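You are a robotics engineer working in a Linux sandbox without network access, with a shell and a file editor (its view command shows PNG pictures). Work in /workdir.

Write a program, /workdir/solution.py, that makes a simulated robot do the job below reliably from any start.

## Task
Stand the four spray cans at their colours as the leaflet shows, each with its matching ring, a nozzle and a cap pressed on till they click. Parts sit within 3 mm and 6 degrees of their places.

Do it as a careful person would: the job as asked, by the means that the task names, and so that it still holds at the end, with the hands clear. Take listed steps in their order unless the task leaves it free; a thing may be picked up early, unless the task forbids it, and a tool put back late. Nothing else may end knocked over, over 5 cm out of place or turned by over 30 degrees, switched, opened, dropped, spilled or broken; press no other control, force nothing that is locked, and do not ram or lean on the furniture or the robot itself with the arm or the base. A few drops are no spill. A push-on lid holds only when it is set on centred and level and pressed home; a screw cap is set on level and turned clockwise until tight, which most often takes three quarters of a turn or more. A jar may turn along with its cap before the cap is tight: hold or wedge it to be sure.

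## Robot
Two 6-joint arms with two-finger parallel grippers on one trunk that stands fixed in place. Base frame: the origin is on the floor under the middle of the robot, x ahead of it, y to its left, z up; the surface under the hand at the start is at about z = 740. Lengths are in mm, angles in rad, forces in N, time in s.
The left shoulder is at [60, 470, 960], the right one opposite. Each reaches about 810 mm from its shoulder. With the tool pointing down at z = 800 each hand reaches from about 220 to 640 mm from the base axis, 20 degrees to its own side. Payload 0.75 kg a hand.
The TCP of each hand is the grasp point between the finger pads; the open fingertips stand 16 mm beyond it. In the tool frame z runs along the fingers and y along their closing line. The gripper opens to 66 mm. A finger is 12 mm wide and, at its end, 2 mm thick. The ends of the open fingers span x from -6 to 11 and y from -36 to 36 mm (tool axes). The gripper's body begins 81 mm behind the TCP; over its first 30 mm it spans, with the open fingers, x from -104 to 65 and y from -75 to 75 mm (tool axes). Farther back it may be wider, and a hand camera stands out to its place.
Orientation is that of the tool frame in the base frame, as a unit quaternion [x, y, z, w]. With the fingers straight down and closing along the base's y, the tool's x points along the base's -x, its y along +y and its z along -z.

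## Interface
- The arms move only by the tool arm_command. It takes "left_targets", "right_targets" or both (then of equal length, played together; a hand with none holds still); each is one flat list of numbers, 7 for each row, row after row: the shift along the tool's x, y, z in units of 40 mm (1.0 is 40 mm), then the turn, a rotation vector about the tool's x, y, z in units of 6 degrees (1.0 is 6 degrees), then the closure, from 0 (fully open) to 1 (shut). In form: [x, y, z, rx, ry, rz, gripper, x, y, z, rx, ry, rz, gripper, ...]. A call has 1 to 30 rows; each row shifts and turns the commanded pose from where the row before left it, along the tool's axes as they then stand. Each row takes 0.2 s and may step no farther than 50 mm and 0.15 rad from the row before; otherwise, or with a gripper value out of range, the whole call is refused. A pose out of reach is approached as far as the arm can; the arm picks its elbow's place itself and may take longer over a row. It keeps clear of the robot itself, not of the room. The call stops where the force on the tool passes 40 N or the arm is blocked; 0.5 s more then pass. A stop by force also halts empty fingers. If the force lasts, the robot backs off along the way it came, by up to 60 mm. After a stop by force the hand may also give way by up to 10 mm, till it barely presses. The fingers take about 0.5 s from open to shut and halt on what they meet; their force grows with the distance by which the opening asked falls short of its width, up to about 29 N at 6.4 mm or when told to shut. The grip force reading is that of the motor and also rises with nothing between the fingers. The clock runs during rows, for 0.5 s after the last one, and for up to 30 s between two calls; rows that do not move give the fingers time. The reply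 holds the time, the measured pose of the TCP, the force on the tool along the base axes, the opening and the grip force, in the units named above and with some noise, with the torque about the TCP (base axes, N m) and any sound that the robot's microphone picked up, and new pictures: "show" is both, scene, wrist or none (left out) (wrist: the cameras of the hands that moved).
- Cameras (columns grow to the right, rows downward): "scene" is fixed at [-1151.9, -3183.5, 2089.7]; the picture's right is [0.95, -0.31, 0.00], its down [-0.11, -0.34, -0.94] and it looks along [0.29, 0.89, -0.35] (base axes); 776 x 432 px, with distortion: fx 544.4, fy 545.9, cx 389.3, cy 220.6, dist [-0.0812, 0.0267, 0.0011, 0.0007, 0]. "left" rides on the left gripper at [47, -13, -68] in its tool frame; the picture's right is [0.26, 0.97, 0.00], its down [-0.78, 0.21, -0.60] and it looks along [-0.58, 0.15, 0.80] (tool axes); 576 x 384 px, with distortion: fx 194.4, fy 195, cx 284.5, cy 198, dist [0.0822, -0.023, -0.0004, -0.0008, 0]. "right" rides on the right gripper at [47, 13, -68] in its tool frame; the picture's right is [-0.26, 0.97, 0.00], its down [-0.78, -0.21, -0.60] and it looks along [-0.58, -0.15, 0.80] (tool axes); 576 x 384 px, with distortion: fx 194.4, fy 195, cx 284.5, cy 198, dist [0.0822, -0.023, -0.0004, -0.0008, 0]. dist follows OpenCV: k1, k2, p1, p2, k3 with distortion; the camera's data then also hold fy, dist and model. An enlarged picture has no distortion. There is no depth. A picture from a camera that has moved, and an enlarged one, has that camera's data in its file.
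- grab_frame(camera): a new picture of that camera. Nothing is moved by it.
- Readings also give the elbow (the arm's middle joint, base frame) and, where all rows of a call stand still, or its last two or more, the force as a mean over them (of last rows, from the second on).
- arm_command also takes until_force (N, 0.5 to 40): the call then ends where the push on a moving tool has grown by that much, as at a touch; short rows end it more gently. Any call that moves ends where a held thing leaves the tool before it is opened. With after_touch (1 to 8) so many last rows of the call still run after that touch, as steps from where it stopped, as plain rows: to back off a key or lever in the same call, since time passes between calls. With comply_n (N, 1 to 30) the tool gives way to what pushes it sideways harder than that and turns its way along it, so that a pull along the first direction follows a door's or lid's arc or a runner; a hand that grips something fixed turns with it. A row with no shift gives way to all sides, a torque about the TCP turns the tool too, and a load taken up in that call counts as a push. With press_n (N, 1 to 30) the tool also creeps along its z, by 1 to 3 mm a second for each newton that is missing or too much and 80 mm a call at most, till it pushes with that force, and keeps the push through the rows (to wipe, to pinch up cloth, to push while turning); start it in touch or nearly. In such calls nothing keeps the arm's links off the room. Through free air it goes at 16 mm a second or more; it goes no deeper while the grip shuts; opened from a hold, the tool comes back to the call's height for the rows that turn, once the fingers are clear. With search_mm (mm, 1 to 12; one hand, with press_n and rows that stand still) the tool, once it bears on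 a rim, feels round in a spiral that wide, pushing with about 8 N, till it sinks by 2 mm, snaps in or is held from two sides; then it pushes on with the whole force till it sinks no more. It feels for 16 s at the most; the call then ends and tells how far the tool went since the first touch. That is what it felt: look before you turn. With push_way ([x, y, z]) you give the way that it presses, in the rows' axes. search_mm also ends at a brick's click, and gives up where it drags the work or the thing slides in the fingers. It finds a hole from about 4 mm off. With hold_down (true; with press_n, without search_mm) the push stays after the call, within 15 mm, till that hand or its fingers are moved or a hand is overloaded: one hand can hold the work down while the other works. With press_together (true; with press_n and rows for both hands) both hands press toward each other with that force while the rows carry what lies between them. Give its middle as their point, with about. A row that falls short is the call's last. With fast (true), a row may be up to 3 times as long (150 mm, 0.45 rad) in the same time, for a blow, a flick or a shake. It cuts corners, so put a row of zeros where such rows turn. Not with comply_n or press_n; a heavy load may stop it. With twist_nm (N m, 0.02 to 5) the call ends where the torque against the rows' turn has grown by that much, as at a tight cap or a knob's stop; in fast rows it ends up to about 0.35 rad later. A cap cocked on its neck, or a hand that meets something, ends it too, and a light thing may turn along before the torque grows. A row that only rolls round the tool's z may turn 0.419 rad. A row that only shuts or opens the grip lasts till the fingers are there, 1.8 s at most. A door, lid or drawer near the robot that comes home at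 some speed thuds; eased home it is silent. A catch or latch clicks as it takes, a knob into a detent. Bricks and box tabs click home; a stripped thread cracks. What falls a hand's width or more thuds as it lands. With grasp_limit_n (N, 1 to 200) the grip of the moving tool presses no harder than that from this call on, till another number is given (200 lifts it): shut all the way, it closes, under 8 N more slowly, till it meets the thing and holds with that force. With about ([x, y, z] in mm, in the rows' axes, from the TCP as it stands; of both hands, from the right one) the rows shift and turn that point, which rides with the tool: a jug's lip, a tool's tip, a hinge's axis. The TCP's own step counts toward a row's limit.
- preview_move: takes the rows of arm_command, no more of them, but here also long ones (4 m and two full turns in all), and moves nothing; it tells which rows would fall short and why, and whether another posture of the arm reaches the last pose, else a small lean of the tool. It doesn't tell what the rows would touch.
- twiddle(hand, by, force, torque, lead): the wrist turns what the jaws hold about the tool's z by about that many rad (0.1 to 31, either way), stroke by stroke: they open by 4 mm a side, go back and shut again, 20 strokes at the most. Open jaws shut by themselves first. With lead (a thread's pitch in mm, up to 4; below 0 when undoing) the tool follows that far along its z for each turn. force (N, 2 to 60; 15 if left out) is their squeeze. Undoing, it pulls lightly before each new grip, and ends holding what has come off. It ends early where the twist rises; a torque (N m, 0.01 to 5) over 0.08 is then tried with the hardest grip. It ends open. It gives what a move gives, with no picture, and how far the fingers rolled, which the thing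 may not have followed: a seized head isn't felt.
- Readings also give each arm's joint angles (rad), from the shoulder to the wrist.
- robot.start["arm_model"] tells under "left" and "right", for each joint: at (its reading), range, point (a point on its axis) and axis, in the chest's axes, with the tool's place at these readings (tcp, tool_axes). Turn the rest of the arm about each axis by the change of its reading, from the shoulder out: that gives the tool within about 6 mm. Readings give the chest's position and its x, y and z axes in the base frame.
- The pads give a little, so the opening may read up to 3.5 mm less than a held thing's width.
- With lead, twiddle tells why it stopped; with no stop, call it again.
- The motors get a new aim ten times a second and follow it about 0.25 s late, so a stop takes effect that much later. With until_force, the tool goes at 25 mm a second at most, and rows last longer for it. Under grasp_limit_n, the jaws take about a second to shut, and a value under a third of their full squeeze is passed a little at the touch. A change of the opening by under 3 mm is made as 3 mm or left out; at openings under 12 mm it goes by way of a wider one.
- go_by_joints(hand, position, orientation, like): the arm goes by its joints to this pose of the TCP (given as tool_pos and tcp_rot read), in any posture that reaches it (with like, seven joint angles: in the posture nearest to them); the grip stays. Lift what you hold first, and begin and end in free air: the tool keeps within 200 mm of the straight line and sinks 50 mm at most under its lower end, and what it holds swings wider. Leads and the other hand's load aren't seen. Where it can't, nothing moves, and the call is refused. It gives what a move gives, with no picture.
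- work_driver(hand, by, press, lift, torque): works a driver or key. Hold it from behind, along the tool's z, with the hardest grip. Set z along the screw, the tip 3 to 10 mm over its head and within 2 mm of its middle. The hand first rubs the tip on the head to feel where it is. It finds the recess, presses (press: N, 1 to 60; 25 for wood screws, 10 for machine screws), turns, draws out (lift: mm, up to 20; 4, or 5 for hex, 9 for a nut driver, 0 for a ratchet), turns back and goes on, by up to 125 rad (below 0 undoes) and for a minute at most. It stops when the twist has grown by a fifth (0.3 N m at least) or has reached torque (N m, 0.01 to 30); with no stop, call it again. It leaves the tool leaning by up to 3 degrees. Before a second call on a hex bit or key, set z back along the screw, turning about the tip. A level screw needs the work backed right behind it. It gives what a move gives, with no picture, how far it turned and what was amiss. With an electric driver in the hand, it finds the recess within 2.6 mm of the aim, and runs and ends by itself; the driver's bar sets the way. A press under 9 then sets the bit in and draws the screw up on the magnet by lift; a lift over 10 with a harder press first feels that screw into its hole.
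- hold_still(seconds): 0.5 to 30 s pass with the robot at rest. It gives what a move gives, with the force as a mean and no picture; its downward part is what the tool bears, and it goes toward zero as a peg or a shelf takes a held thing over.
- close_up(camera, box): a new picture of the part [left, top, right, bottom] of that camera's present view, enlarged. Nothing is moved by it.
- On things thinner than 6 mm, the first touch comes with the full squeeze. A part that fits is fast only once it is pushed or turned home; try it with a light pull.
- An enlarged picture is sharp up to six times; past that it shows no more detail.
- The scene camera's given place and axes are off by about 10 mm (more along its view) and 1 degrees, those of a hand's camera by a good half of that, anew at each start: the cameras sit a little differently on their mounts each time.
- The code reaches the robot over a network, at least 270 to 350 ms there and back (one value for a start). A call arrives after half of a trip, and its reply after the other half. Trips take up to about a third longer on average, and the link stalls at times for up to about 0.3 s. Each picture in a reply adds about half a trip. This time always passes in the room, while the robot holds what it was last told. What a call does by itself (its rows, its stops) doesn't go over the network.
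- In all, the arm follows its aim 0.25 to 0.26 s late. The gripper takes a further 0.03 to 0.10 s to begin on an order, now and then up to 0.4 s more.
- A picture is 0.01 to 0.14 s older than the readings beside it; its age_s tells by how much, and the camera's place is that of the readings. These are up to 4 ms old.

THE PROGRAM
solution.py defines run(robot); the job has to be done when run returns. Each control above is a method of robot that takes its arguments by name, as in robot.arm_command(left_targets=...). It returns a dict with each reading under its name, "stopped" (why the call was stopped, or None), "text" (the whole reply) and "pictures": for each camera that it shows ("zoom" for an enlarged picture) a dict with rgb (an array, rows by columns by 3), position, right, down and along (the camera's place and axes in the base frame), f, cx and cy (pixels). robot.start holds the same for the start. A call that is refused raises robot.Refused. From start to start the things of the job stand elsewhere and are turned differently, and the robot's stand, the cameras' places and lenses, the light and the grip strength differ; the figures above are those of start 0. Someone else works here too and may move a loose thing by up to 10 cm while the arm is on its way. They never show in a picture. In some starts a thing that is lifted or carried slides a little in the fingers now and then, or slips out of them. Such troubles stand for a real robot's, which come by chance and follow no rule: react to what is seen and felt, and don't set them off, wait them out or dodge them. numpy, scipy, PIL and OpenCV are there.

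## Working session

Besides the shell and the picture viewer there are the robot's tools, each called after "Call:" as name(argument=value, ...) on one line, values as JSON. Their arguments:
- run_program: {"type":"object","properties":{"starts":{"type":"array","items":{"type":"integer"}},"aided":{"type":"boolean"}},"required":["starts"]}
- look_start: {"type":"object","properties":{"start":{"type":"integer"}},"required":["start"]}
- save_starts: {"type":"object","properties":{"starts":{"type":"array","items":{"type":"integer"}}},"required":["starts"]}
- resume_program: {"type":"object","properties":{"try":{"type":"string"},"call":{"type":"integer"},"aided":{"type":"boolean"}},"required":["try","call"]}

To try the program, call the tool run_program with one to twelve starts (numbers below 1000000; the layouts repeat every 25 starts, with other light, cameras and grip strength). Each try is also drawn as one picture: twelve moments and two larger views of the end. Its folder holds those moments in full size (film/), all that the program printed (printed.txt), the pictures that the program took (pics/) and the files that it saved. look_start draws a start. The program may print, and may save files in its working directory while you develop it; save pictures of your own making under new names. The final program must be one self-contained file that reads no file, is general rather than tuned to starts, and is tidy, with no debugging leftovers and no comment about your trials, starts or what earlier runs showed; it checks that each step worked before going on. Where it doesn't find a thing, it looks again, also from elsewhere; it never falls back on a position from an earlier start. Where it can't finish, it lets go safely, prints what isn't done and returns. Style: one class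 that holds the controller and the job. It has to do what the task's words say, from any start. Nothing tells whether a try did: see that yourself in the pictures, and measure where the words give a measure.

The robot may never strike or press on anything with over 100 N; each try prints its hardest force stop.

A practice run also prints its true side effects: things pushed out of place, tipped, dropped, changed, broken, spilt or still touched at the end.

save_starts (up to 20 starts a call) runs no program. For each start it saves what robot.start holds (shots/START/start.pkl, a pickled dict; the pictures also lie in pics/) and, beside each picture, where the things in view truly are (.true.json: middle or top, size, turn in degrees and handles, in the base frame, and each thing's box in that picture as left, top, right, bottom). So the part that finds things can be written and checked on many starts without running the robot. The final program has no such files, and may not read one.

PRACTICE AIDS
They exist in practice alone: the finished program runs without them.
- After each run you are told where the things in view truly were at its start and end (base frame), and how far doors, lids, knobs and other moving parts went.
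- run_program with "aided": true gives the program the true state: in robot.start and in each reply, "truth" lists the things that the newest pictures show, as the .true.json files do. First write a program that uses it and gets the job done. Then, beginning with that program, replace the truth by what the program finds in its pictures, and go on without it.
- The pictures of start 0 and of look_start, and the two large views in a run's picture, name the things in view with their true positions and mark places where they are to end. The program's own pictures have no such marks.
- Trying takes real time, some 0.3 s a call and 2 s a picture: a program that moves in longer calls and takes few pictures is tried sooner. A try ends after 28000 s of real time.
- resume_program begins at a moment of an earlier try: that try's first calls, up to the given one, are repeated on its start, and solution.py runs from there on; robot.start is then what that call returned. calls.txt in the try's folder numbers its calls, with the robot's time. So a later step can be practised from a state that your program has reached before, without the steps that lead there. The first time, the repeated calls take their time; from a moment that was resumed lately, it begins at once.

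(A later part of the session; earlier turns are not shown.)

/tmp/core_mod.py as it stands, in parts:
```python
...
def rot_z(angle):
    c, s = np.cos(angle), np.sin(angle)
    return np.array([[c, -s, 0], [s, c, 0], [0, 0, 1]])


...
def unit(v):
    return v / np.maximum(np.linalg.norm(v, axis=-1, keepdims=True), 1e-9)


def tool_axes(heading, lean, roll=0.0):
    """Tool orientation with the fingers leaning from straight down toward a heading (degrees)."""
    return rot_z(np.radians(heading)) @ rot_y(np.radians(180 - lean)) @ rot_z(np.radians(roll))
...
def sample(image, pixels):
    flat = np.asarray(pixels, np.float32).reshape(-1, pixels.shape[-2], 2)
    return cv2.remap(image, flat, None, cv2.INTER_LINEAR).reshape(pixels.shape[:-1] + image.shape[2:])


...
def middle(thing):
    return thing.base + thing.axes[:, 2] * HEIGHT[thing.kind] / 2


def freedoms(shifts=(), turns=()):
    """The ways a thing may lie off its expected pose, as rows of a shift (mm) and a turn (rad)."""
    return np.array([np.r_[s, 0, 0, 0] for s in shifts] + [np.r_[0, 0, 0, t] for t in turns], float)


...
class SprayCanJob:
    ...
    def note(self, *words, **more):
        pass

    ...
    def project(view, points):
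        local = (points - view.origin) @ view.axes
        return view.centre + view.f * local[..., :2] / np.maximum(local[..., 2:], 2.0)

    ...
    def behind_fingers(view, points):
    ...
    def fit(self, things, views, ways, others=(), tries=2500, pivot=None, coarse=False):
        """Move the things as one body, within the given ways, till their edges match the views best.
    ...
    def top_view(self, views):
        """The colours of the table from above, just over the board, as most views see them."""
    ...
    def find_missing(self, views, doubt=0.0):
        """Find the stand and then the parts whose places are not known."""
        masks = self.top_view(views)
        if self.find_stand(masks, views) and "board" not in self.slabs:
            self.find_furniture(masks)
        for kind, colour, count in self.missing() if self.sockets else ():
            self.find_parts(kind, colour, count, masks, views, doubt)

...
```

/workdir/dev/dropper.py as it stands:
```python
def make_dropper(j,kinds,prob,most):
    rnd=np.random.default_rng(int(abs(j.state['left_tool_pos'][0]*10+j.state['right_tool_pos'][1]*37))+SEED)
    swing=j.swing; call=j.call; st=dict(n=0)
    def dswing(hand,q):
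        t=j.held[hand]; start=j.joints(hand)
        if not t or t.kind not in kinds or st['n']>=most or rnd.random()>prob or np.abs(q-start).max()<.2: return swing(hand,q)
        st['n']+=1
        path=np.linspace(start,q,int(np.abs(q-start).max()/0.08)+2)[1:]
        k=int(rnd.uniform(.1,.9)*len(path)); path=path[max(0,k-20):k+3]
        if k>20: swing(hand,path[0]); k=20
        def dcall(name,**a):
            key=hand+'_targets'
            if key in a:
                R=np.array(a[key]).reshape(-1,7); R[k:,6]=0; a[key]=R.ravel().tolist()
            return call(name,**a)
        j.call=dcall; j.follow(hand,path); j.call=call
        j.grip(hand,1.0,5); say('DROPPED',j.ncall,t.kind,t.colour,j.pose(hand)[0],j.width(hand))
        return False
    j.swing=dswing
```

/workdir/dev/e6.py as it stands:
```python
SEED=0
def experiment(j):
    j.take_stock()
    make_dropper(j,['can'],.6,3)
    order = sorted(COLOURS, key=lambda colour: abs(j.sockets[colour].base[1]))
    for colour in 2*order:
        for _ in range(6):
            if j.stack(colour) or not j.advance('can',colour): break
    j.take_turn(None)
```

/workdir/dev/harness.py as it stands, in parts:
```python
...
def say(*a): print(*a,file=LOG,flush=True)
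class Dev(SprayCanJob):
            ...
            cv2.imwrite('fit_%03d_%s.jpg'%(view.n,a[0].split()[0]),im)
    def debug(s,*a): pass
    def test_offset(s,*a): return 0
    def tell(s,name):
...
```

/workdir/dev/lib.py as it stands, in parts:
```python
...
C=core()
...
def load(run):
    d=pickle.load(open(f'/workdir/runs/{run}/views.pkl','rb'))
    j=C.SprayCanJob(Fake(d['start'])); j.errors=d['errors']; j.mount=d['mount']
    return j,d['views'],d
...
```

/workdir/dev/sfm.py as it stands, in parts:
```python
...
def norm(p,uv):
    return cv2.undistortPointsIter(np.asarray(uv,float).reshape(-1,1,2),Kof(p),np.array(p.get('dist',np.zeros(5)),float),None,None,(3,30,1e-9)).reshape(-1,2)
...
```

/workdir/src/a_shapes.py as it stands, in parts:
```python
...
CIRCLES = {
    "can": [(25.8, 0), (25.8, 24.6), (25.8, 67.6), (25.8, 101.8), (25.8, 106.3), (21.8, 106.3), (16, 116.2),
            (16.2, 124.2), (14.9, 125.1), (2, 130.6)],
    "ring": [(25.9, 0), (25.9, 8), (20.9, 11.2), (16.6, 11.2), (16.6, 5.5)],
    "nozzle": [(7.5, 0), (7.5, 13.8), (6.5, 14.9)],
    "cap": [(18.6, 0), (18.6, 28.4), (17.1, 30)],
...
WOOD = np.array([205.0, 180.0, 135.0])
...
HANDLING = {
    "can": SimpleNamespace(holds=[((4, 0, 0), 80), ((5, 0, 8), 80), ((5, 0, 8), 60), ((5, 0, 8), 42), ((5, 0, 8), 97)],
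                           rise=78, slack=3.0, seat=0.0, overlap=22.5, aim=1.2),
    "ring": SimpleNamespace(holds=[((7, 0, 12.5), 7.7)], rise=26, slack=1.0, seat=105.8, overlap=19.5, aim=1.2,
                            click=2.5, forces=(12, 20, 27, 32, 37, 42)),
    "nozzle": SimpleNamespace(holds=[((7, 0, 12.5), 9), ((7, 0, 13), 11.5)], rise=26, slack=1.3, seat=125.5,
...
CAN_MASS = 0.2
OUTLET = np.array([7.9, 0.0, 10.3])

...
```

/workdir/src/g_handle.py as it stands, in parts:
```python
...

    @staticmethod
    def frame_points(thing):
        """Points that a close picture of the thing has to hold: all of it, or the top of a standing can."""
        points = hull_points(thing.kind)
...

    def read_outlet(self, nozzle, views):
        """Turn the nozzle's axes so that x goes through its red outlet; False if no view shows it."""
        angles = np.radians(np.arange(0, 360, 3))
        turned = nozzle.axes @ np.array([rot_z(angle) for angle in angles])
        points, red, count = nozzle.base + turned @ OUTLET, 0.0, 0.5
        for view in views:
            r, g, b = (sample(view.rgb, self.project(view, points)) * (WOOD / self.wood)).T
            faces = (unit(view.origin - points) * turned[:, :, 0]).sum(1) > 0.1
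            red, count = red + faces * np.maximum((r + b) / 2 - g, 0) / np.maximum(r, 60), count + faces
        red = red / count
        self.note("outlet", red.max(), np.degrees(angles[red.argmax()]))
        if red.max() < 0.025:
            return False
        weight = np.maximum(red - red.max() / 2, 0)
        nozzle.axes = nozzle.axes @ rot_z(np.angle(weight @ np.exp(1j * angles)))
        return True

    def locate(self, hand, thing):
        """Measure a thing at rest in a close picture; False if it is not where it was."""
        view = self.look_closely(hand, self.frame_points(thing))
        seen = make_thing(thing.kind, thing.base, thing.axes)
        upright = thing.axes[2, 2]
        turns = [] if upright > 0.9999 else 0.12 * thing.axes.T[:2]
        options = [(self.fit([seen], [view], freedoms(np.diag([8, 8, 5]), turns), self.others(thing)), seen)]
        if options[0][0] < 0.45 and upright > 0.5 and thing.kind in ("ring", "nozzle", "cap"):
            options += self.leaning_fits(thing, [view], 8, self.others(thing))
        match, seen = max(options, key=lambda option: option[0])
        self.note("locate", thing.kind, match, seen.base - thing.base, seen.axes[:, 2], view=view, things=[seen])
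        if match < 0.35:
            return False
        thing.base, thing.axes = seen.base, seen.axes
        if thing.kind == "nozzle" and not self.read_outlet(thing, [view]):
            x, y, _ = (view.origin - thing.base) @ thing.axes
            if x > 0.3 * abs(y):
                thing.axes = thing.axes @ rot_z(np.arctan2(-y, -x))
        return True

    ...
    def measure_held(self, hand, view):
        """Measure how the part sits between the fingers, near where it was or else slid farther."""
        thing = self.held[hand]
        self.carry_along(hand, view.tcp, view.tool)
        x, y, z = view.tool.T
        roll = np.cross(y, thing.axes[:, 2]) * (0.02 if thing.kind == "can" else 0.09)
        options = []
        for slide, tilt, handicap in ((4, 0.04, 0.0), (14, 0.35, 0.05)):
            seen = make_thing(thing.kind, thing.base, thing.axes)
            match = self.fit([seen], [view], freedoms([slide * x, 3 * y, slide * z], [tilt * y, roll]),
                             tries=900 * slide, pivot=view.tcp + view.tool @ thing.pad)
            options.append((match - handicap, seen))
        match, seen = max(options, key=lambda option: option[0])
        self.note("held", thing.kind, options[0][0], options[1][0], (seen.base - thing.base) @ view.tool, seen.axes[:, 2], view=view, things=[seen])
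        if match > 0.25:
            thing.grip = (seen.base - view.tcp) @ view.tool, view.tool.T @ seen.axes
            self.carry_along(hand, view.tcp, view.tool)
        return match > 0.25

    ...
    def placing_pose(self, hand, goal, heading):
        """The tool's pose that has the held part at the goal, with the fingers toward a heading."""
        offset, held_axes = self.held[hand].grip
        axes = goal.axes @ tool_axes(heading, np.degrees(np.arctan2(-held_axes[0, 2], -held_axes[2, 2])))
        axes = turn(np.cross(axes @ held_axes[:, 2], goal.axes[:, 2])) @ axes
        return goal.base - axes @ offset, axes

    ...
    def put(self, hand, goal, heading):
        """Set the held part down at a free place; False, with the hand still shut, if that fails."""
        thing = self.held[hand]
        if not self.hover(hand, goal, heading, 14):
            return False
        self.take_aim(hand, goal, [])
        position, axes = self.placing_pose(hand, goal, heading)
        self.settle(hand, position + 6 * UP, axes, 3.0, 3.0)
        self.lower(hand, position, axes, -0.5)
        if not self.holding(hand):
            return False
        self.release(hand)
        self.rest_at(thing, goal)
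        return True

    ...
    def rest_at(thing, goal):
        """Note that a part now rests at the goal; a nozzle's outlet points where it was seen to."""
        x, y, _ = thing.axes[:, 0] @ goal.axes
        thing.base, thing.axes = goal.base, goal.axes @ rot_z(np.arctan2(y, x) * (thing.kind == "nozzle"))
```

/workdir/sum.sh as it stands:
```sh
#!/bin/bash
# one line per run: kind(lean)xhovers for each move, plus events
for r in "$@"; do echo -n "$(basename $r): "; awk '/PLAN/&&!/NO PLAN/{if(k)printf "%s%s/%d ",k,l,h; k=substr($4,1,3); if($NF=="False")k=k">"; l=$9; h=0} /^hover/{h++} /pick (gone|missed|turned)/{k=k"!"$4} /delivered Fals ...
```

```bash
cd /workdir && grep -n -B8 -A6 "thud" runs/018_start3/log.txt | cut -c1-190; grep -E "found\?|stand|missing" runs/018_start3/log.txt | tail -14 | cut -c1-150; grep "ROWS" runs/018_start3/log.txt | cut -c1-150
```

```text
127-   truth blue colour ring [482.0, -7.0, 754.0] tilt 0 yaw -89.0
128-[217 t428] locate can 0.76 [-0.71 -0.02  0.47] [0. 0. 1.] v43
129-[217 t428] seated [-0.71 -0.02  0.47] 
130-[217 t428] PLAN ring yellow 13.61 right 7.7 44 50 220 [457.13 113.7  748.87] [601.73  -8.61 864.58] [0. 0. 1.] True 
131-[222 t439] locate ring 0.87 [-1.44 -0.63  0.9 ] [0. 0. 1.] v44
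132-[224 t444] at part [-0.02 -0.59  0.86] 
133-[225 t446] gripped 49.0 
134-[226 t448] pick held 
135:   ! 227 arm_command ['heard: thud', 'stopped in row 11 (right hand): the held thing left the tool; the commanded pose is now the measured one']
136-   ! STOPPED 227 arm_command stopped in row 11 (right hand): the held thing left the tool; the commanded pose is now the measured one
137-   ! NOT HOLDING 227 right 0.0 [452.35 109.11 939.9 ]
138-   ! NOT HOLDING 228 right 0.0 [452.07 108.91 939.48]
139-[228 t453] delivered False 
140-   truth yellow spray can [597.0, -8.0, 823.0] tilt 0 yaw 3.0
141-   truth yellow colour ring [451.0, 112.0, 754.0] tilt 0 yaw -115.0
[283 t524] stand [0.4, 0.4, 0.02] 
[283 t524] found? ring red [490. -92.] 0.59 [487.59 -91.55 748.02] [0. 0. 1.] 
[283 t524] found? ring yellow [458. 112.] 0.6 [456.59 110.44 748.74] [0. 0. 1.] 
[283 t524] found? ring green [ 502. -210.] 0.55 [ 500.39 -210.86  748.24] [0. 0. 1.] 
[283 t524] found? ring blue [488.  -8.] 0.59 [487.36  -8.44 748.1 ] [0. 0. 1.] 
[283 t524] found? nozzle None [436. -44.] 0.68 [434.33 -45.15 748.07] [0. 0. 1.] 
[283 t524] found? nozzle None [412. -82.] 0.71 [410.35 -81.65 748.47] [0. 0. 1.] 
[283 t524] found? nozzle None [420.  32.] 0.63 [418.46  36.74 748.05] [0. 0. 1.] 
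[283 t524] found? nozzle None [ 412. -142.] 0.68 [ 410.84 -141.58  748.11] [0. 0. 1.] 
[283 t524] found? cap None [ 498. -294.] 0.86 [ 498.11 -298.69  748.11] [0. 0. 1.] 
[283 t524] found? cap None [ 532. -428.] 0.77 [ 532.25 -431.74  747.88] [0. 0. 1.] 
[283 t524] found? cap None [ 662. -380.] 0.85 [ 651.95 -379.93  748.14] [0. 0. 1.] 
[283 t524] found? cap None [ 694. -310.] 0.62 [ 683.57 -311.95  748.3 ] [0. 0. 1.] 
[283 t524] missing [] 
[66 t128] ROWS swing [ 0.13  0.68  1.04 -0.46  1.48 -1.44] [-0.63  0.88  0.95 -0.97  0.45  1.12] 
[400 t769] ROWS swing [ 0.5   0.61  1.21  0.02  0.77 -0.04] [ 1.    0.39  1.72  2.06 -0.49 -1.72] 
[409 t793] ROWS swing [ 1.    0.51  1.76  1.78 -0.43 -1.41] [ 0.75  0.83  0.94 -0.34  0.55  0.44] 
[453 t878] ROWS swing [-0.8   0.79  1.23 -0.24  1.25  2.08] [-1.1   0.55  1.99 -1.39 -0.56  0.82] 
[461 t899] ROWS swing [-1.14  0.42  1.88 -1.88 -0.72  1.2 ] [-0.72  0.69  1.19  0.62  0.5  -0.81] 
[540 t1047] ROWS swing [ 0.57  0.65  1.13 -0.27  0.88  0.52] [ 0.38  0.16  2.21  0.25 -0.11 -0.23] 
[548 t1068] ROWS swing [ 0.39  0.11  2.2   0.28 -0.04 -0.25] [ 0.71  0.81  0.92 -0.01  0.54  0.01] 
```

```bash
cd /workdir && python3 - <<'EOF'
def sub(path, old, new):
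    s=open(path).read(); assert s.count(old)==1,(path,old,s.count(old)); open(path,'w').write(s.replace(old,new))
G='src/g_handle.py'
s=open(G).read()
a=s.index('    def read_outlet('); b=s.index('    def locate(')
s=s[:a]+'''    def read_outlet(self, nozzle, views):
        """Turn the nozzle's axes so that x goes through its red outlet; False if no view shows it."""
        turned = nozzle.axes @ np.array([rot_z(angle) for angle in np.radians(range(360))])
        points, red, count = nozzle.base + turned @ OUTLET, 0.0, 0
        for view in views:
            r, g, b = (sample(view.rgb, self.project(view, points)) * (WOOD / self.wood)).T
            shown = ((unit(view.origin - points) * turned[:, :, 0]).sum(1) > 0.1) & ~self.behind_fingers(view, points)
            red, count = red + shown * np.maximum((r + b) / 2 - g, 0) / np.maximum(r, 60), count + shown
        red = red / (count + 0.5)
        if red.max() < 0.025:
            return False
        contrast = np.minimum(red - 0.4 * red.max(), 0.4 * red.max()) * (count > 0)
        covered = sum(np.roll(contrast, step) for step in range(-OUTLET_HALF_WIDTH, OUTLET_HALF_WIDTH + 1))
        self.note("outlet", red.max(), covered.argmax(), (contrast > 0).sum())
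        nozzle.axes = turned[covered.argmax()]
        return True

'''+s[b:]
open(G,'w').write(s)
sub(G,'''        if match > 0.25:
            thing.grip''','''        if match > 0.25:
            if thing.kind == "nozzle":
                self.read_outlet(seen, [view])
            thing.grip''')
sub(G,'''        """The tool's pose that has the held part at the goal, with the fingers toward a heading."""
        offset, held_axes = self.held[hand].grip
        axes = goal.axes @ tool_axes(heading, np.degrees(np.arctan2(-held_axes[0, 2], -held_axes[2, 2])))
''','''        """The tool's pose that has the held part at the goal; the fingers' heading is free but for a nozzle."""
        offset, held_axes = self.held[hand].grip
        if goal.kind == "nozzle":
            heading = np.degrees(np.arctan2(-held_axes[1, 0], held_axes[1, 1]))
        axes = goal.axes @ tool_axes(heading, np.degrees(np.arctan2(-held_axes[0, 2], -held_axes[2, 2])))
''')
s=open(G).read(); s=s[:s.index('\n    @staticmethod\n    def rest_at')]
s=s.replace("self.rest_at(thing, goal)","thing.base, thing.axes = goal.base, goal.axes")
open(G,'w').write(s)
sub('src/a_shapes.py',"OUTLET = np.array([7.9, 0.0, 10.3])","OUTLET, OUTLET_HALF_WIDTH = np.array([7.9, 0.0, 10.3]), 19")
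EOF
cd dev; cat > t24.py <<'EOF'
from lib import *
from types import SimpleNamespace as NS
import re
def wrap(a): return (a+180)%360-180
D=[]
for run in sys.argv[1:]:
    j,V,d=load(run); j.top_view(V[:24])
    log=open(f'/workdir/runs/{run}/log.txt').read()
    for kind,n in re.findall(r'held (nozzle|ring|cap) .* v(\d+)\n.*target',log):
        D.append((j,kind,V[int(n)],V[int(n)+1],run))
def ev(kind,tag):
    E=[]
    for j,k,v,w,run in D:
        if k!=kind: continue
        th=[NS(**t.__dict__) for t in v.things]
        t=min([t for t in th if t.kind==kind],key=lambda t:np.linalg.norm(t.base-v.tcp))
        can=min([t for t in th if t.kind=='can'],key=lambda c:np.linalg.norm((c.base-t.base)[:2]))
        stack=[x for x in th if x.done==can.done]
        j.held[v.hand]=t; notes=[]; j.note=lambda *a,**k: notes.append(a)
        if not j.measure_held(v.hand,v): continue
        j.fit(stack,[w],C.freedoms(np.diag([6,6,4])),stack+[t])
        tr=v.truth+w.truth
        tc=[np.array(x['centre']) for x in tr if x['name']==can.colour+' spray can']
        tn=[x for x in tr if kind in x['name'].split()[-1]]
        if not tc or not tn: continue
        tn=min(tn,key=lambda p:np.linalg.norm(p['centre']-C.middle(t)))
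        e=(C.middle(t)-can.base-[0,0,65.3])-(tn['centre']-tc[0])
        if np.abs(e).max()>8: continue
        dd=C.unit((t.base-v.origin)*[1,1,0])
        E.append([e@dd,e@np.cross(C.UP,dd),e[2],wrap(np.degrees(np.arctan2(t.axes[1,0],t.axes[0,0]))-tn['yaw']+90) if kind=='nozzle' else 0,np.degrees(np.arccos(t.axes[2,2]))-tn['tilt'],notes[-1][-1] if kind=='nozzle' else 0])
    E=np.array(E); print(kind,tag,len(E),'mean',E.mean(0),'sd',E.std(0),'max',np.abs(E).max(0))
    return E
E=ev('nozzle','now'); print(E[:,3],E[:,5]); ev('ring','now'); ev('cap','now')
C.CIRCLES['nozzle']+=[(7.5,5.9),(7.5,6.4)]; ev('nozzle','groove')
EOF
python3 t24.py 018_start11 018_start10 018_start3 018_start13
```

```text
nozzle now 17 mean [ 0.44  0.03 -0.54 -0.71  0.13 38.29] sd [0.48 0.42 0.43 1.   0.56 1.93] max [ 1.22  0.87  1.4   2.61  1.19 42.  ]
[-0.91  0.53 -0.74 -0.86 -2.61 -0.55 -1.24 -1.44 -1.23  0.62 -1.02  0.12  1.95 -1.46 -1.06 -1.   -1.22] [37. 38. 33. 37. 42. 38. 38. 38. 39. 37. 38. 37. 40. 40. 39. 39. 41.]
ring now 16 mean [ 0.02  0.   -0.56  0.   -0.04  0.  ] sd [0.46 0.42 0.32 0.   0.4  0.  ] max [0.95 0.93 1.01 0.   0.74 0.  ]
cap now 15 mean [ 0.36 -0.16 -0.69  0.   -0.1   0.  ] sd [0.4  0.37 0.41 0.   0.35 0.  ] max [0.93 0.78 1.22 0.   0.65 0.  ]
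nozzle groove 17 mean [ 0.41  0.03 -0.49 -0.77  0.17 38.35] sd [0.42 0.42 0.39 1.07 0.5  1.81] max [ 1.24  0.85  1.3   2.61  1.13 41.  ]
```

```bash
cd /workdir && sed -i 's/^AIM_OFFSETS = .*/AIM_OFFSETS = (0.3, 1.9, -1.3, 3.5, -2.9, 0.3)/' src/a_shapes.py && python3 - <<'EOF'
s=open('/workdir/dev/harness.py').read()
s=s.replace("    def debug(s,*a): pass\n","""    def find_missing(s,views,*a):
        super().find_missing(views,*a)
        T={}
        for v in views:
            for t in v.truth: T[t['name'],tuple(t['centre'])]=t
        for t in T.values():
            k=t['name'].split()[-1]
            if k in HANDLING:
                m=[x for x in s.things if x.kind==k and np.linalg.norm(middle(x)-t['centre'])<14]
                tilt=np.degrees(np.arccos(np.clip(m[0].axes[2,2],-1,1))) if m else None
                if t['tilt']>3 or not m or tilt>8: say('   ODD',t['name'],t['centre'],'tilt',t['tilt'],'found',tilt and round(tilt))
""")
open('/workdir/dev/harness.py','w').write(s)
EOF
./mk.sh dev/dropper.py dev/e6.py
```

```text
(no output)
```

Call:
run_program(starts=[6,14,15,16], aided=true)

```text
start 6: the program ran to its end; ended at 1993 s after 1097 calls; force stops 3, the hardest at 60 N; side effects: none; picture: runs/019_start6/film.png
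truly, at the start (base frame, mm): can stand middle [440.0, 50.0, 764.0], turned -90.0 degrees; red spray can middle [304.0, 248.0, 813.0], turned 104.0 degrees; yellow spray can middle [449.0, 540.0, 766.0], turned -1.0 degrees; green spray can middle [453.0, 262.0, 813.0], turned -172.0 degrees; blue spray can middle [349.0, 428.0, 813.0], turned -150.0 degrees; red colour ring middle [335.0, 9.0, 754.0], turned -90.0 degrees; black safety cap middle [293.0, -225.0, 763.0], turned 23.0 degrees; yellow colour ring middle [335.0, 175.0, 754.0], turned -90.0 degrees; black safety cap middle [405.0, -271.0, 763.0], turned -136.0 degrees; green colour ring middle [324.0, -67.0, 754.0], turned -36.0 degrees; black safety cap middle [433.0, -169.0, 763.0], turned 110.0 degrees; blue colour ring middle [335.0, 92.0, 754.0], turned -90.0 degrees; black safety cap middle [440.0, -356.0, 759.0], turned -21.0 degrees; custom can board middle [370.0, 50.0, 744.0], turned -90.0 degrees; custom can leaflet middle [664.0, 70.0, 873.0], turned -89.0 degrees
truly, at the end (base frame, mm): can stand middle [441.0, 49.0, 764.0], turned -90.0 degrees; red spray can middle [451.0, 168.0, 823.0], turned -175.0 degrees; yellow spray can middle [451.0, 89.0, 823.0], turned 24.0 degrees; green spray can middle [554.0, 78.0, 766.0], turned 1.0 degrees; blue spray can middle [451.0, -71.0, 823.0], turned 80.0 degrees; black safety cap middle [293.0, -225.0, 763.0], turned 23.0 degrees; black safety cap middle [405.0, -271.0, 763.0], turned -136.0 degrees; green colour ring middle [324.0, -67.0, 754.0], turned -36.0 degrees; black safety cap middle [433.0, -169.0, 763.0], turned 110.0 degrees; black safety cap middle [440.0, -357.0, 759.0], turned -21.0 degrees
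stacks {'red': 1, 'yellow': 1, 'green': 0, 'blue': 1} cpu 674

start 14: the program ran to its end; ended at 1765 s after 899 calls; force stops 0; side effects: cans yellow on the floor; picture: runs/019_start14/film.png
truly, at the start (base frame, mm): can stand middle [588.0, 57.0, 764.0], turned -89.0 degrees; red spray can middle [473.0, 266.0, 813.0], turned 61.0 degrees; yellow spray can middle [613.0, 410.0, 813.0], turned -4.0 degrees; green spray can middle [570.0, 294.0, 813.0], turned -60.0 degrees; blue spray can middle [477.0, 543.0, 766.0], turned 2.0 degrees; red colour ring middle [483.0, 14.0, 754.0], turned -89.0 degrees; white nozzle middle [404.0, 143.0, 755.0], turned -89.0 degrees; black safety cap middle [477.0, -197.0, 763.0], turned -4.0 degrees; yellow colour ring middle [480.0, 180.0, 754.0], turned -89.0 degrees; white nozzle middle [405.0, 83.0, 755.0], turned -89.0 degrees; black safety cap middle [564.0, -277.0, 763.0], turned 97.0 degrees; green colour ring middle [456.0, -100.0, 754.0], turned -144.0 degrees; white nozzle middle [411.0, 32.0, 755.0], turned 56.0 degrees; black safety cap middle [628.0, -207.0, 763.0], turned -160.0 degrees; blue colour ring middle [482.0, 97.0, 754.0], turned -89.0 degrees; white nozzle middle [408.0, -37.0, 755.0], turned -89.0 degrees
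truly, at the end (base frame, mm): can stand middle [586.0, 53.0, 764.0], turned -89.0 degrees; red spray can middle [593.0, 173.0, 823.0], turned -175.0 degrees; green spray can middle [638.0, 140.0, 791.0], turned -37.0 degrees; blue spray can middle [600.0, -66.0, 823.0], turned 150.0 degrees; red colour ring middle [483.0, 13.0, 754.0], turned -89.0 degrees; black safety cap middle [477.0, -199.0, 763.0], turned -4.0 degrees; black safety cap middle [563.0, -278.0, 763.0], turned 97.0 degrees; green colour ring middle [456.0, -101.0, 754.0], turned -144.0 degrees; white nozzle middle [407.0, -38.0, 755.0], turned -89.0 degrees; black safety cap middle [522.0, -368.0, 755.0], turned 30.0 degrees
stacks {'red': 1, 'yellow': 0, 'green': 0, 'blue': 1} cpu 1564

start 15: the program ran to its end; ended at 879 s after 464 calls; force stops 0; side effects: none; picture: runs/019_start15/film.png
truly, at the start (base frame, mm): can stand middle [440.0, 0.0, 764.0], turned -90.0 degrees; red spray can middle [299.0, 243.0, 813.0], turned 93.0 degrees; yellow spray can middle [474.0, 352.0, 813.0], turned -136.0 degrees; green spray can middle [500.0, 272.0, 813.0], turned 75.0 degrees; blue spray can middle [358.0, 367.0, 813.0], turned -78.0 degrees; red colour ring middle [335.0, -41.0, 754.0], turned -90.0 degrees; white nozzle middle [258.0, 90.0, 755.0], turned -90.0 degrees; black safety cap middle [386.0, -262.0, 763.0], turned 12.0 degrees; yellow colour ring middle [335.0, 125.0, 754.0], turned -90.0 degrees; white nozzle middle [258.0, 30.0, 755.0], turned -90.0 degrees; black safety cap middle [398.0, -406.0, 759.0], turned -122.0 degrees; green colour ring middle [299.0, -172.0, 754.0], turned 117.0 degrees; white nozzle middle [258.0, -3.0, 755.0], turned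 105.0 degrees; black safety cap middle [502.0, -213.0, 763.0], turned 152.0 degrees; blue colour ring middle [335.0, 42.0, 754.0], turned -90.0 degrees; white nozzle middle [258.0, -90.0, 755.0], turned -90.0 degrees
truly, at the end (base frame, mm): can stand middle [440.0, 0.0, 764.0], turned -90.0 degrees; red spray can middle [451.0, 119.0, 823.0], turned 92.0 degrees; yellow spray can middle [562.0, 173.0, 770.0], turned -32.0 degrees; green spray can middle [567.0, 65.0, 770.0], turned 133.0 degrees; blue spray can middle [451.0, -120.0, 823.0], turned 12.0 degrees; black safety cap middle [386.0, -262.0, 763.0], turned 12.0 degrees; black safety cap middle [398.0, -406.0, 759.0], turned -122.0 degrees; green colour ring middle [299.0, -172.0, 754.0], turned 117.0 degrees; black safety cap middle [502.0, -213.0, 763.0], turned 152.0 degrees; black safety cap middle [497.0, -398.0, 761.0], turned 146.0 degrees
stacks {'red': 1, 'yellow': 0, 'green': 0, 'blue': 1} cpu 442

start 16: the program ran to its end; ended at 986 s after 509 calls; force stops 0; side effects: cans blue on the floor; picture: runs/019_start16/film.png
truly, at the start (base frame, mm): can stand middle [489.0, -5.0, 764.0], turned -90.0 degrees; red spray can middle [417.0, 240.0, 813.0], turned -90.0 degrees; yellow spray can middle [474.0, 481.0, 766.0], turned -176.0 degrees; green spray can middle [485.0, 236.0, 813.0], turned 6.0 degrees; blue spray can middle [373.0, 480.0, 766.0], turned -176.0 degrees; red colour ring middle [384.0, -46.0, 754.0], turned -90.0 degrees; white nozzle middle [307.0, 84.0, 755.0], turned -90.0 degrees; black safety cap middle [359.0, -299.0, 763.0], turned -16.0 degrees; yellow colour ring middle [325.0, 186.0, 754.0], turned -140.0 degrees; white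 nozzle middle [310.0, 48.0, 755.0], turned -93.0 degrees; black safety cap middle [451.0, -322.0, 763.0], turned -114.0 degrees; green colour ring middle [371.0, -169.0, 754.0], turned -161.0 degrees; white nozzle middle [307.0, -36.0, 755.0], turned -90.0 degrees; black safety cap middle [483.0, -231.0, 763.0], turned 140.0 degrees; blue colour ring middle [375.0, 70.0, 754.0], turned -54.0 degrees; white nozzle middle [308.0, -96.0, 755.0], turned -90.0 degrees
truly, at the end (base frame, mm): can stand middle [490.0, -5.0, 764.0], turned -90.0 degrees; red spray can middle [499.0, 116.0, 823.0], turned -107.0 degrees; yellow spray can middle [499.0, 35.0, 823.0], turned 61.0 degrees; green spray can middle [500.0, -45.0, 823.0], turned -144.0 degrees; blue spray can middle [669.0, 761.0, 26.0], turned 4.0 degrees; red colour ring middle [384.0, -46.0, 754.0], turned -90.0 degrees; white nozzle middle [307.0, 84.0, 755.0], turned -90.0 degrees; black safety cap middle [359.0, -300.0, 763.0], turned -16.0 degrees; yellow colour ring middle [325.0, 186.0, 754.0], turned -140.0 degrees; white nozzle middle [310.0, 48.0, 755.0], turned -93.0 degrees; black safety cap middle [451.0, -322.0, 763.0], turned -114.0 degrees; green colour ring middle [371.0, -169.0, 754.0], turned -161.0 degrees; white nozzle middle [307.0, -36.0, 755.0], turned -90.0 degrees; black safety cap middle [483.0, -231.0, 763.0], turned 140.0 degrees; blue colour ring middle [375.0, 70.0, 754.0], turned -54.0 degrees; white nozzle middle [308.0, -96.0, 755.0], turned -90.0 degrees
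stacks {'red': 1, 'yellow': 1, 'green': 1, 'blue': 0} cpu 665
```

```bash
cd /workdir && ./sum.sh runs/019_*; for r in 6 15; do echo == $r; grep -E "DROPPED|ODD|PLAN|STOPPED|missing|pick (gone|missed|turned)|delivered False|Traceback" runs/019_start$r/log.txt | cut -c1-170 | head -45; done
```

```text
019_start14: can!DROP!FAIL50/0 can50/0 can56/0 can62/0 can62/0 MISSING can!DROP!FAIL50/0 can>50/0 can44/1 MISSING MISSING MISSING NOPLAN-can-yellow can!thud!thud!DROP!FAIL50/0 MISSING can~!reach!reach!reach!reach!reach!reach!reach!reach!reach!reach!reach!reach!STOP~!reach!reach!reach!reach!reach!reach!FAIL~!reach!reach!reach!thud!reach50/6 NOPLAN-can-green NOPLAN-can-yellow can70/1
019_start15: MISSING MISSING MISSING MISSING NOPLAN-can-yellow can!thud!DROP!FAIL25/0 MISSING MISSING NOPLAN-can-green can!DROP!FAIL38/0 MISSING can!DROP!FAIL5/0 can5/1 NOPLAN-can-yellow NOPLAN-can-green can~56/1
019_start16: can50/1 can>5/0 MISSING can!thud!DROP!FAIL44/0 can56/1 can15/1 can>!thud!DROP!FAIL50/0 MISSING MISSING MISSING NOPLAN-can-blue NOPLAN-can-blue can>!thud!thud!DROP!FAIL56/0
019_start6: MISSING MISSING NOPLAN-can-green can!DROP!FAIL25/0 can44/1 MISSING MISSING can!thud!DROP!FAIL50/0 MISSING MISSING can!STOP!FAIL50/0 can15/6 MISSING MISSING can!DROP!FAIL5/0 can~~!reach!reach!reach!reach!reach!reach!reach!reach!STOP!missed70/0 can~~!reach!reach!reach!reach!reach!reach!reach!reach!STOP!missed70/0 can~~!reach!reach!reach!reach!reach!reach!reach!STOP!missed70/0 can~~!reach!reach!reach!reach!reach!reach!reach!reach!reach!reach!missed70/0 MISSING MISSING NOPLAN-can-green can!reach~!reach!reach!reach!gone80/0 can~~~~80/1
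== 6
   ODD yellow spray can [449.0, 540.0, 766.0] tilt 90 found 90
   ODD black safety cap [440.0, -356.0, 759.0] tilt 15 found 14
[52 t65] missing [] 
[52 t65] PLAN can green 0.96 left 80 25 0 130 [453.2  256.73 743.8 ] [448.6    4.89 753.12] [0. 0. 1.] True 
DROPPED 68 can green [471.33  69.32 899.04] 0.0
[68 t128] delivered False 
   ODD yellow spray can [449.0, 540.0, 766.0] tilt 90 found 90
   ODD green spray can [554.0, 78.0, 766.0] tilt 90 found 90
   ODD white nozzle [258.0, 20.0, 755.0] tilt 0 found None
   ODD black safety cap [440.0, -356.0, 759.0] tilt 15 found 16
[122 t197] missing [('nozzle', None, 1)] 
   ODD yellow spray can [449.0, 540.0, 766.0] tilt 90 found 90
   ODD green spray can [554.0, 78.0, 766.0] tilt 90 found 90
   ODD white nozzle [258.0, 20.0, 755.0] tilt 0 found None
   ODD black safety cap [440.0, -356.0, 759.0] tilt 15 found 16
[166 t281] missing [('nozzle', None, 1)] 
   ODD yellow spray can [449.0, 540.0, 766.0] tilt 90 found 90
   ODD green spray can [554.0, 78.0, 766.0] tilt 90 found 90
   ODD black safety cap [440.0, -356.0, 759.0] tilt 15 found 16
[218 t364] missing [] 
[218 t364] NO PLAN can green [array([554.43, 137.14, 759.15])] 
[218 t364] PLAN can blue 3.32 left 80 44 90 140 [349.57 423.04 745.28] [450.05 -76.16 751.79] [0. 0. 1.] True 
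[250 t431] PLAN can yellow 2.76 left 80 50 0 200 [447.94 469.01 762.75] [450.33  83.84 751.79] [0. 0. 1.] True 
DROPPED 266 can yellow [ 490.59  429.34 1008.1 ] 0.0
[266 t474] delivered False 
   ODD yellow spray can [478.0, 490.0, 769.0] tilt 95 found 90
   ODD green spray can [554.0, 78.0, 766.0] tilt 90 found 90
   ODD white nozzle [258.0, 20.0, 755.0] tilt 0 found None
   ODD black safety cap [440.0, -356.0, 759.0] tilt 15 found 15
[320 t544] missing [('nozzle', None, 1)] 
   ODD yellow spray can [478.0, 490.0, 769.0] tilt 95 found 90
   ODD green spray can [554.0, 78.0, 766.0] tilt 90 found 90
   ODD white nozzle [258.0, 20.0, 755.0] tilt 0 found None
   ODD black safety cap [440.0, -356.0, 759.0] tilt 15 found 15
[364 t628] missing [('nozzle', None, 1)] 
   ODD yellow spray can [478.0, 490.0, 769.0] tilt 95 found 90
   ODD green spray can [554.0, 78.0, 766.0] tilt 90 found 90
   ODD black safety cap [440.0, -356.0, 759.0] tilt 15 found 15
[416 t712] missing [] 
[416 t712] PLAN can yellow 2.7 left 80 50 0 200 [462.94 422.72 763.82] [450.3   83.68 752.58] [0. 0. 1.] True 
   ! STOPPED 432 arm_command stopped in row 15 (left hand): the held thing left the tool; the commanded pose is now the measured one
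[433 t764] delivered False 
   ODD green spray can [554.0, 78.0, 766.0] tilt 90 found 89
   ODD white nozzle [258.0, 20.0, 755.0] tilt 0 found None
   ODD black safety cap [440.0, -356.0, 759.0] tilt 15 found 15
== 15
   ODD black safety cap [398.0, -406.0, 759.0] tilt 15 found 14
   ODD white nozzle [258.0, -90.0, 755.0] tilt 0 found None
   ODD black safety cap [497.0, -398.0, 761.0] tilt 22 found 21
   ODD white nozzle [258.0, -3.0, 755.0] tilt 0 found None
   ODD white nozzle [258.0, 90.0, 755.0] tilt 0 found None
   ODD white nozzle [258.0, 30.0, 755.0] tilt 0 found None
[52 t64] missing [('nozzle', None, 4)] 
   ODD white nozzle [258.0, 90.0, 755.0] tilt 0 found None
   ODD white nozzle [258.0, 30.0, 755.0] tilt 0 found None
   ODD black safety cap [398.0, -406.0, 759.0] tilt 15 found 14
   ODD white nozzle [258.0, -3.0, 755.0] tilt 0 found None
   ODD white nozzle [258.0, -90.0, 755.0] tilt 0 found None
   ODD black safety cap [497.0, -398.0, 761.0] tilt 22 found 21
[96 t147] missing [('nozzle', None, 3)] 
   ODD black safety cap [398.0, -406.0, 759.0] tilt 15 found 14
   ODD black safety cap [497.0, -398.0, 761.0] tilt 22 found 21
   ODD white nozzle [258.0, 90.0, 755.0] tilt 0 found None
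   ODD white nozzle [258.0, 30.0, 755.0] tilt 0 found None
   ODD white nozzle [258.0, -3.0, 755.0] tilt 0 found None
[148 t238] missing [('nozzle', None, 2)] 
[148 t238] PLAN can yellow 0.79 left 80 25 310 130 [473.04 350.43 749.65] [446.46  37.1  757.8 ] [0. 0. 1.] True 
DROPPED 164 can yellow [449.34  34.78 992.7 ] 0.0
[164 t296] delivered False 
   ODD yellow spray can [562.0, 173.0, 770.0] tilt 96 found 95
   ODD white nozzle [258.0, 90.0, 755.0] tilt 0 found None
   ODD white nozzle [258.0, 30.0, 755.0] tilt 0 found None
   ODD black safety cap [398.0, -406.0, 759.0] tilt 15 found None
   ODD white nozzle [258.0, -3.0, 755.0] tilt 0 found None
[218 t365] missing [('nozzle', None, 3)] 
[218 t365] NO PLAN can yellow [array([505.17, 133.51, 776.89])] 
[218 t365] PLAN can green 1.78 left 80 38 10 130 [498.75 270.2  749.18] [446.19 -42.25 757.74] [0. 0. 1.] True 
DROPPED 234 can green [459.92 -25.5  920.65] 0.0
[234 t430] delivered False 
   ODD yellow spray can [562.0, 173.0, 770.0] tilt 96 found 97
   ODD green spray can [567.0, 65.0, 770.0] tilt 96 found 96
   ODD white nozzle [258.0, 90.0, 755.0] tilt 0 found None
   ODD white nozzle [258.0, 30.0, 755.0] tilt 0 found None
   ODD black safety cap [398.0, -406.0, 759.0] tilt 15 found None
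   ODD white nozzle [258.0, -3.0, 755.0] tilt 0 found 11
[288 t499] missing [('nozzle', None, 2), ('cap', None, 1)] 
   ODD yellow spray can [562.0, 173.0, 770.0] tilt 96 found 97
   ODD green spray can [567.0, 65.0, 770.0] tilt 96 found 96
   ODD white nozzle [258.0, 90.0, 755.0] tilt 0 found None
   ODD white nozzle [258.0, 30.0, 755.0] tilt 0 found None
   ODD black safety cap [398.0, -406.0, 759.0] tilt 15 found 14
```

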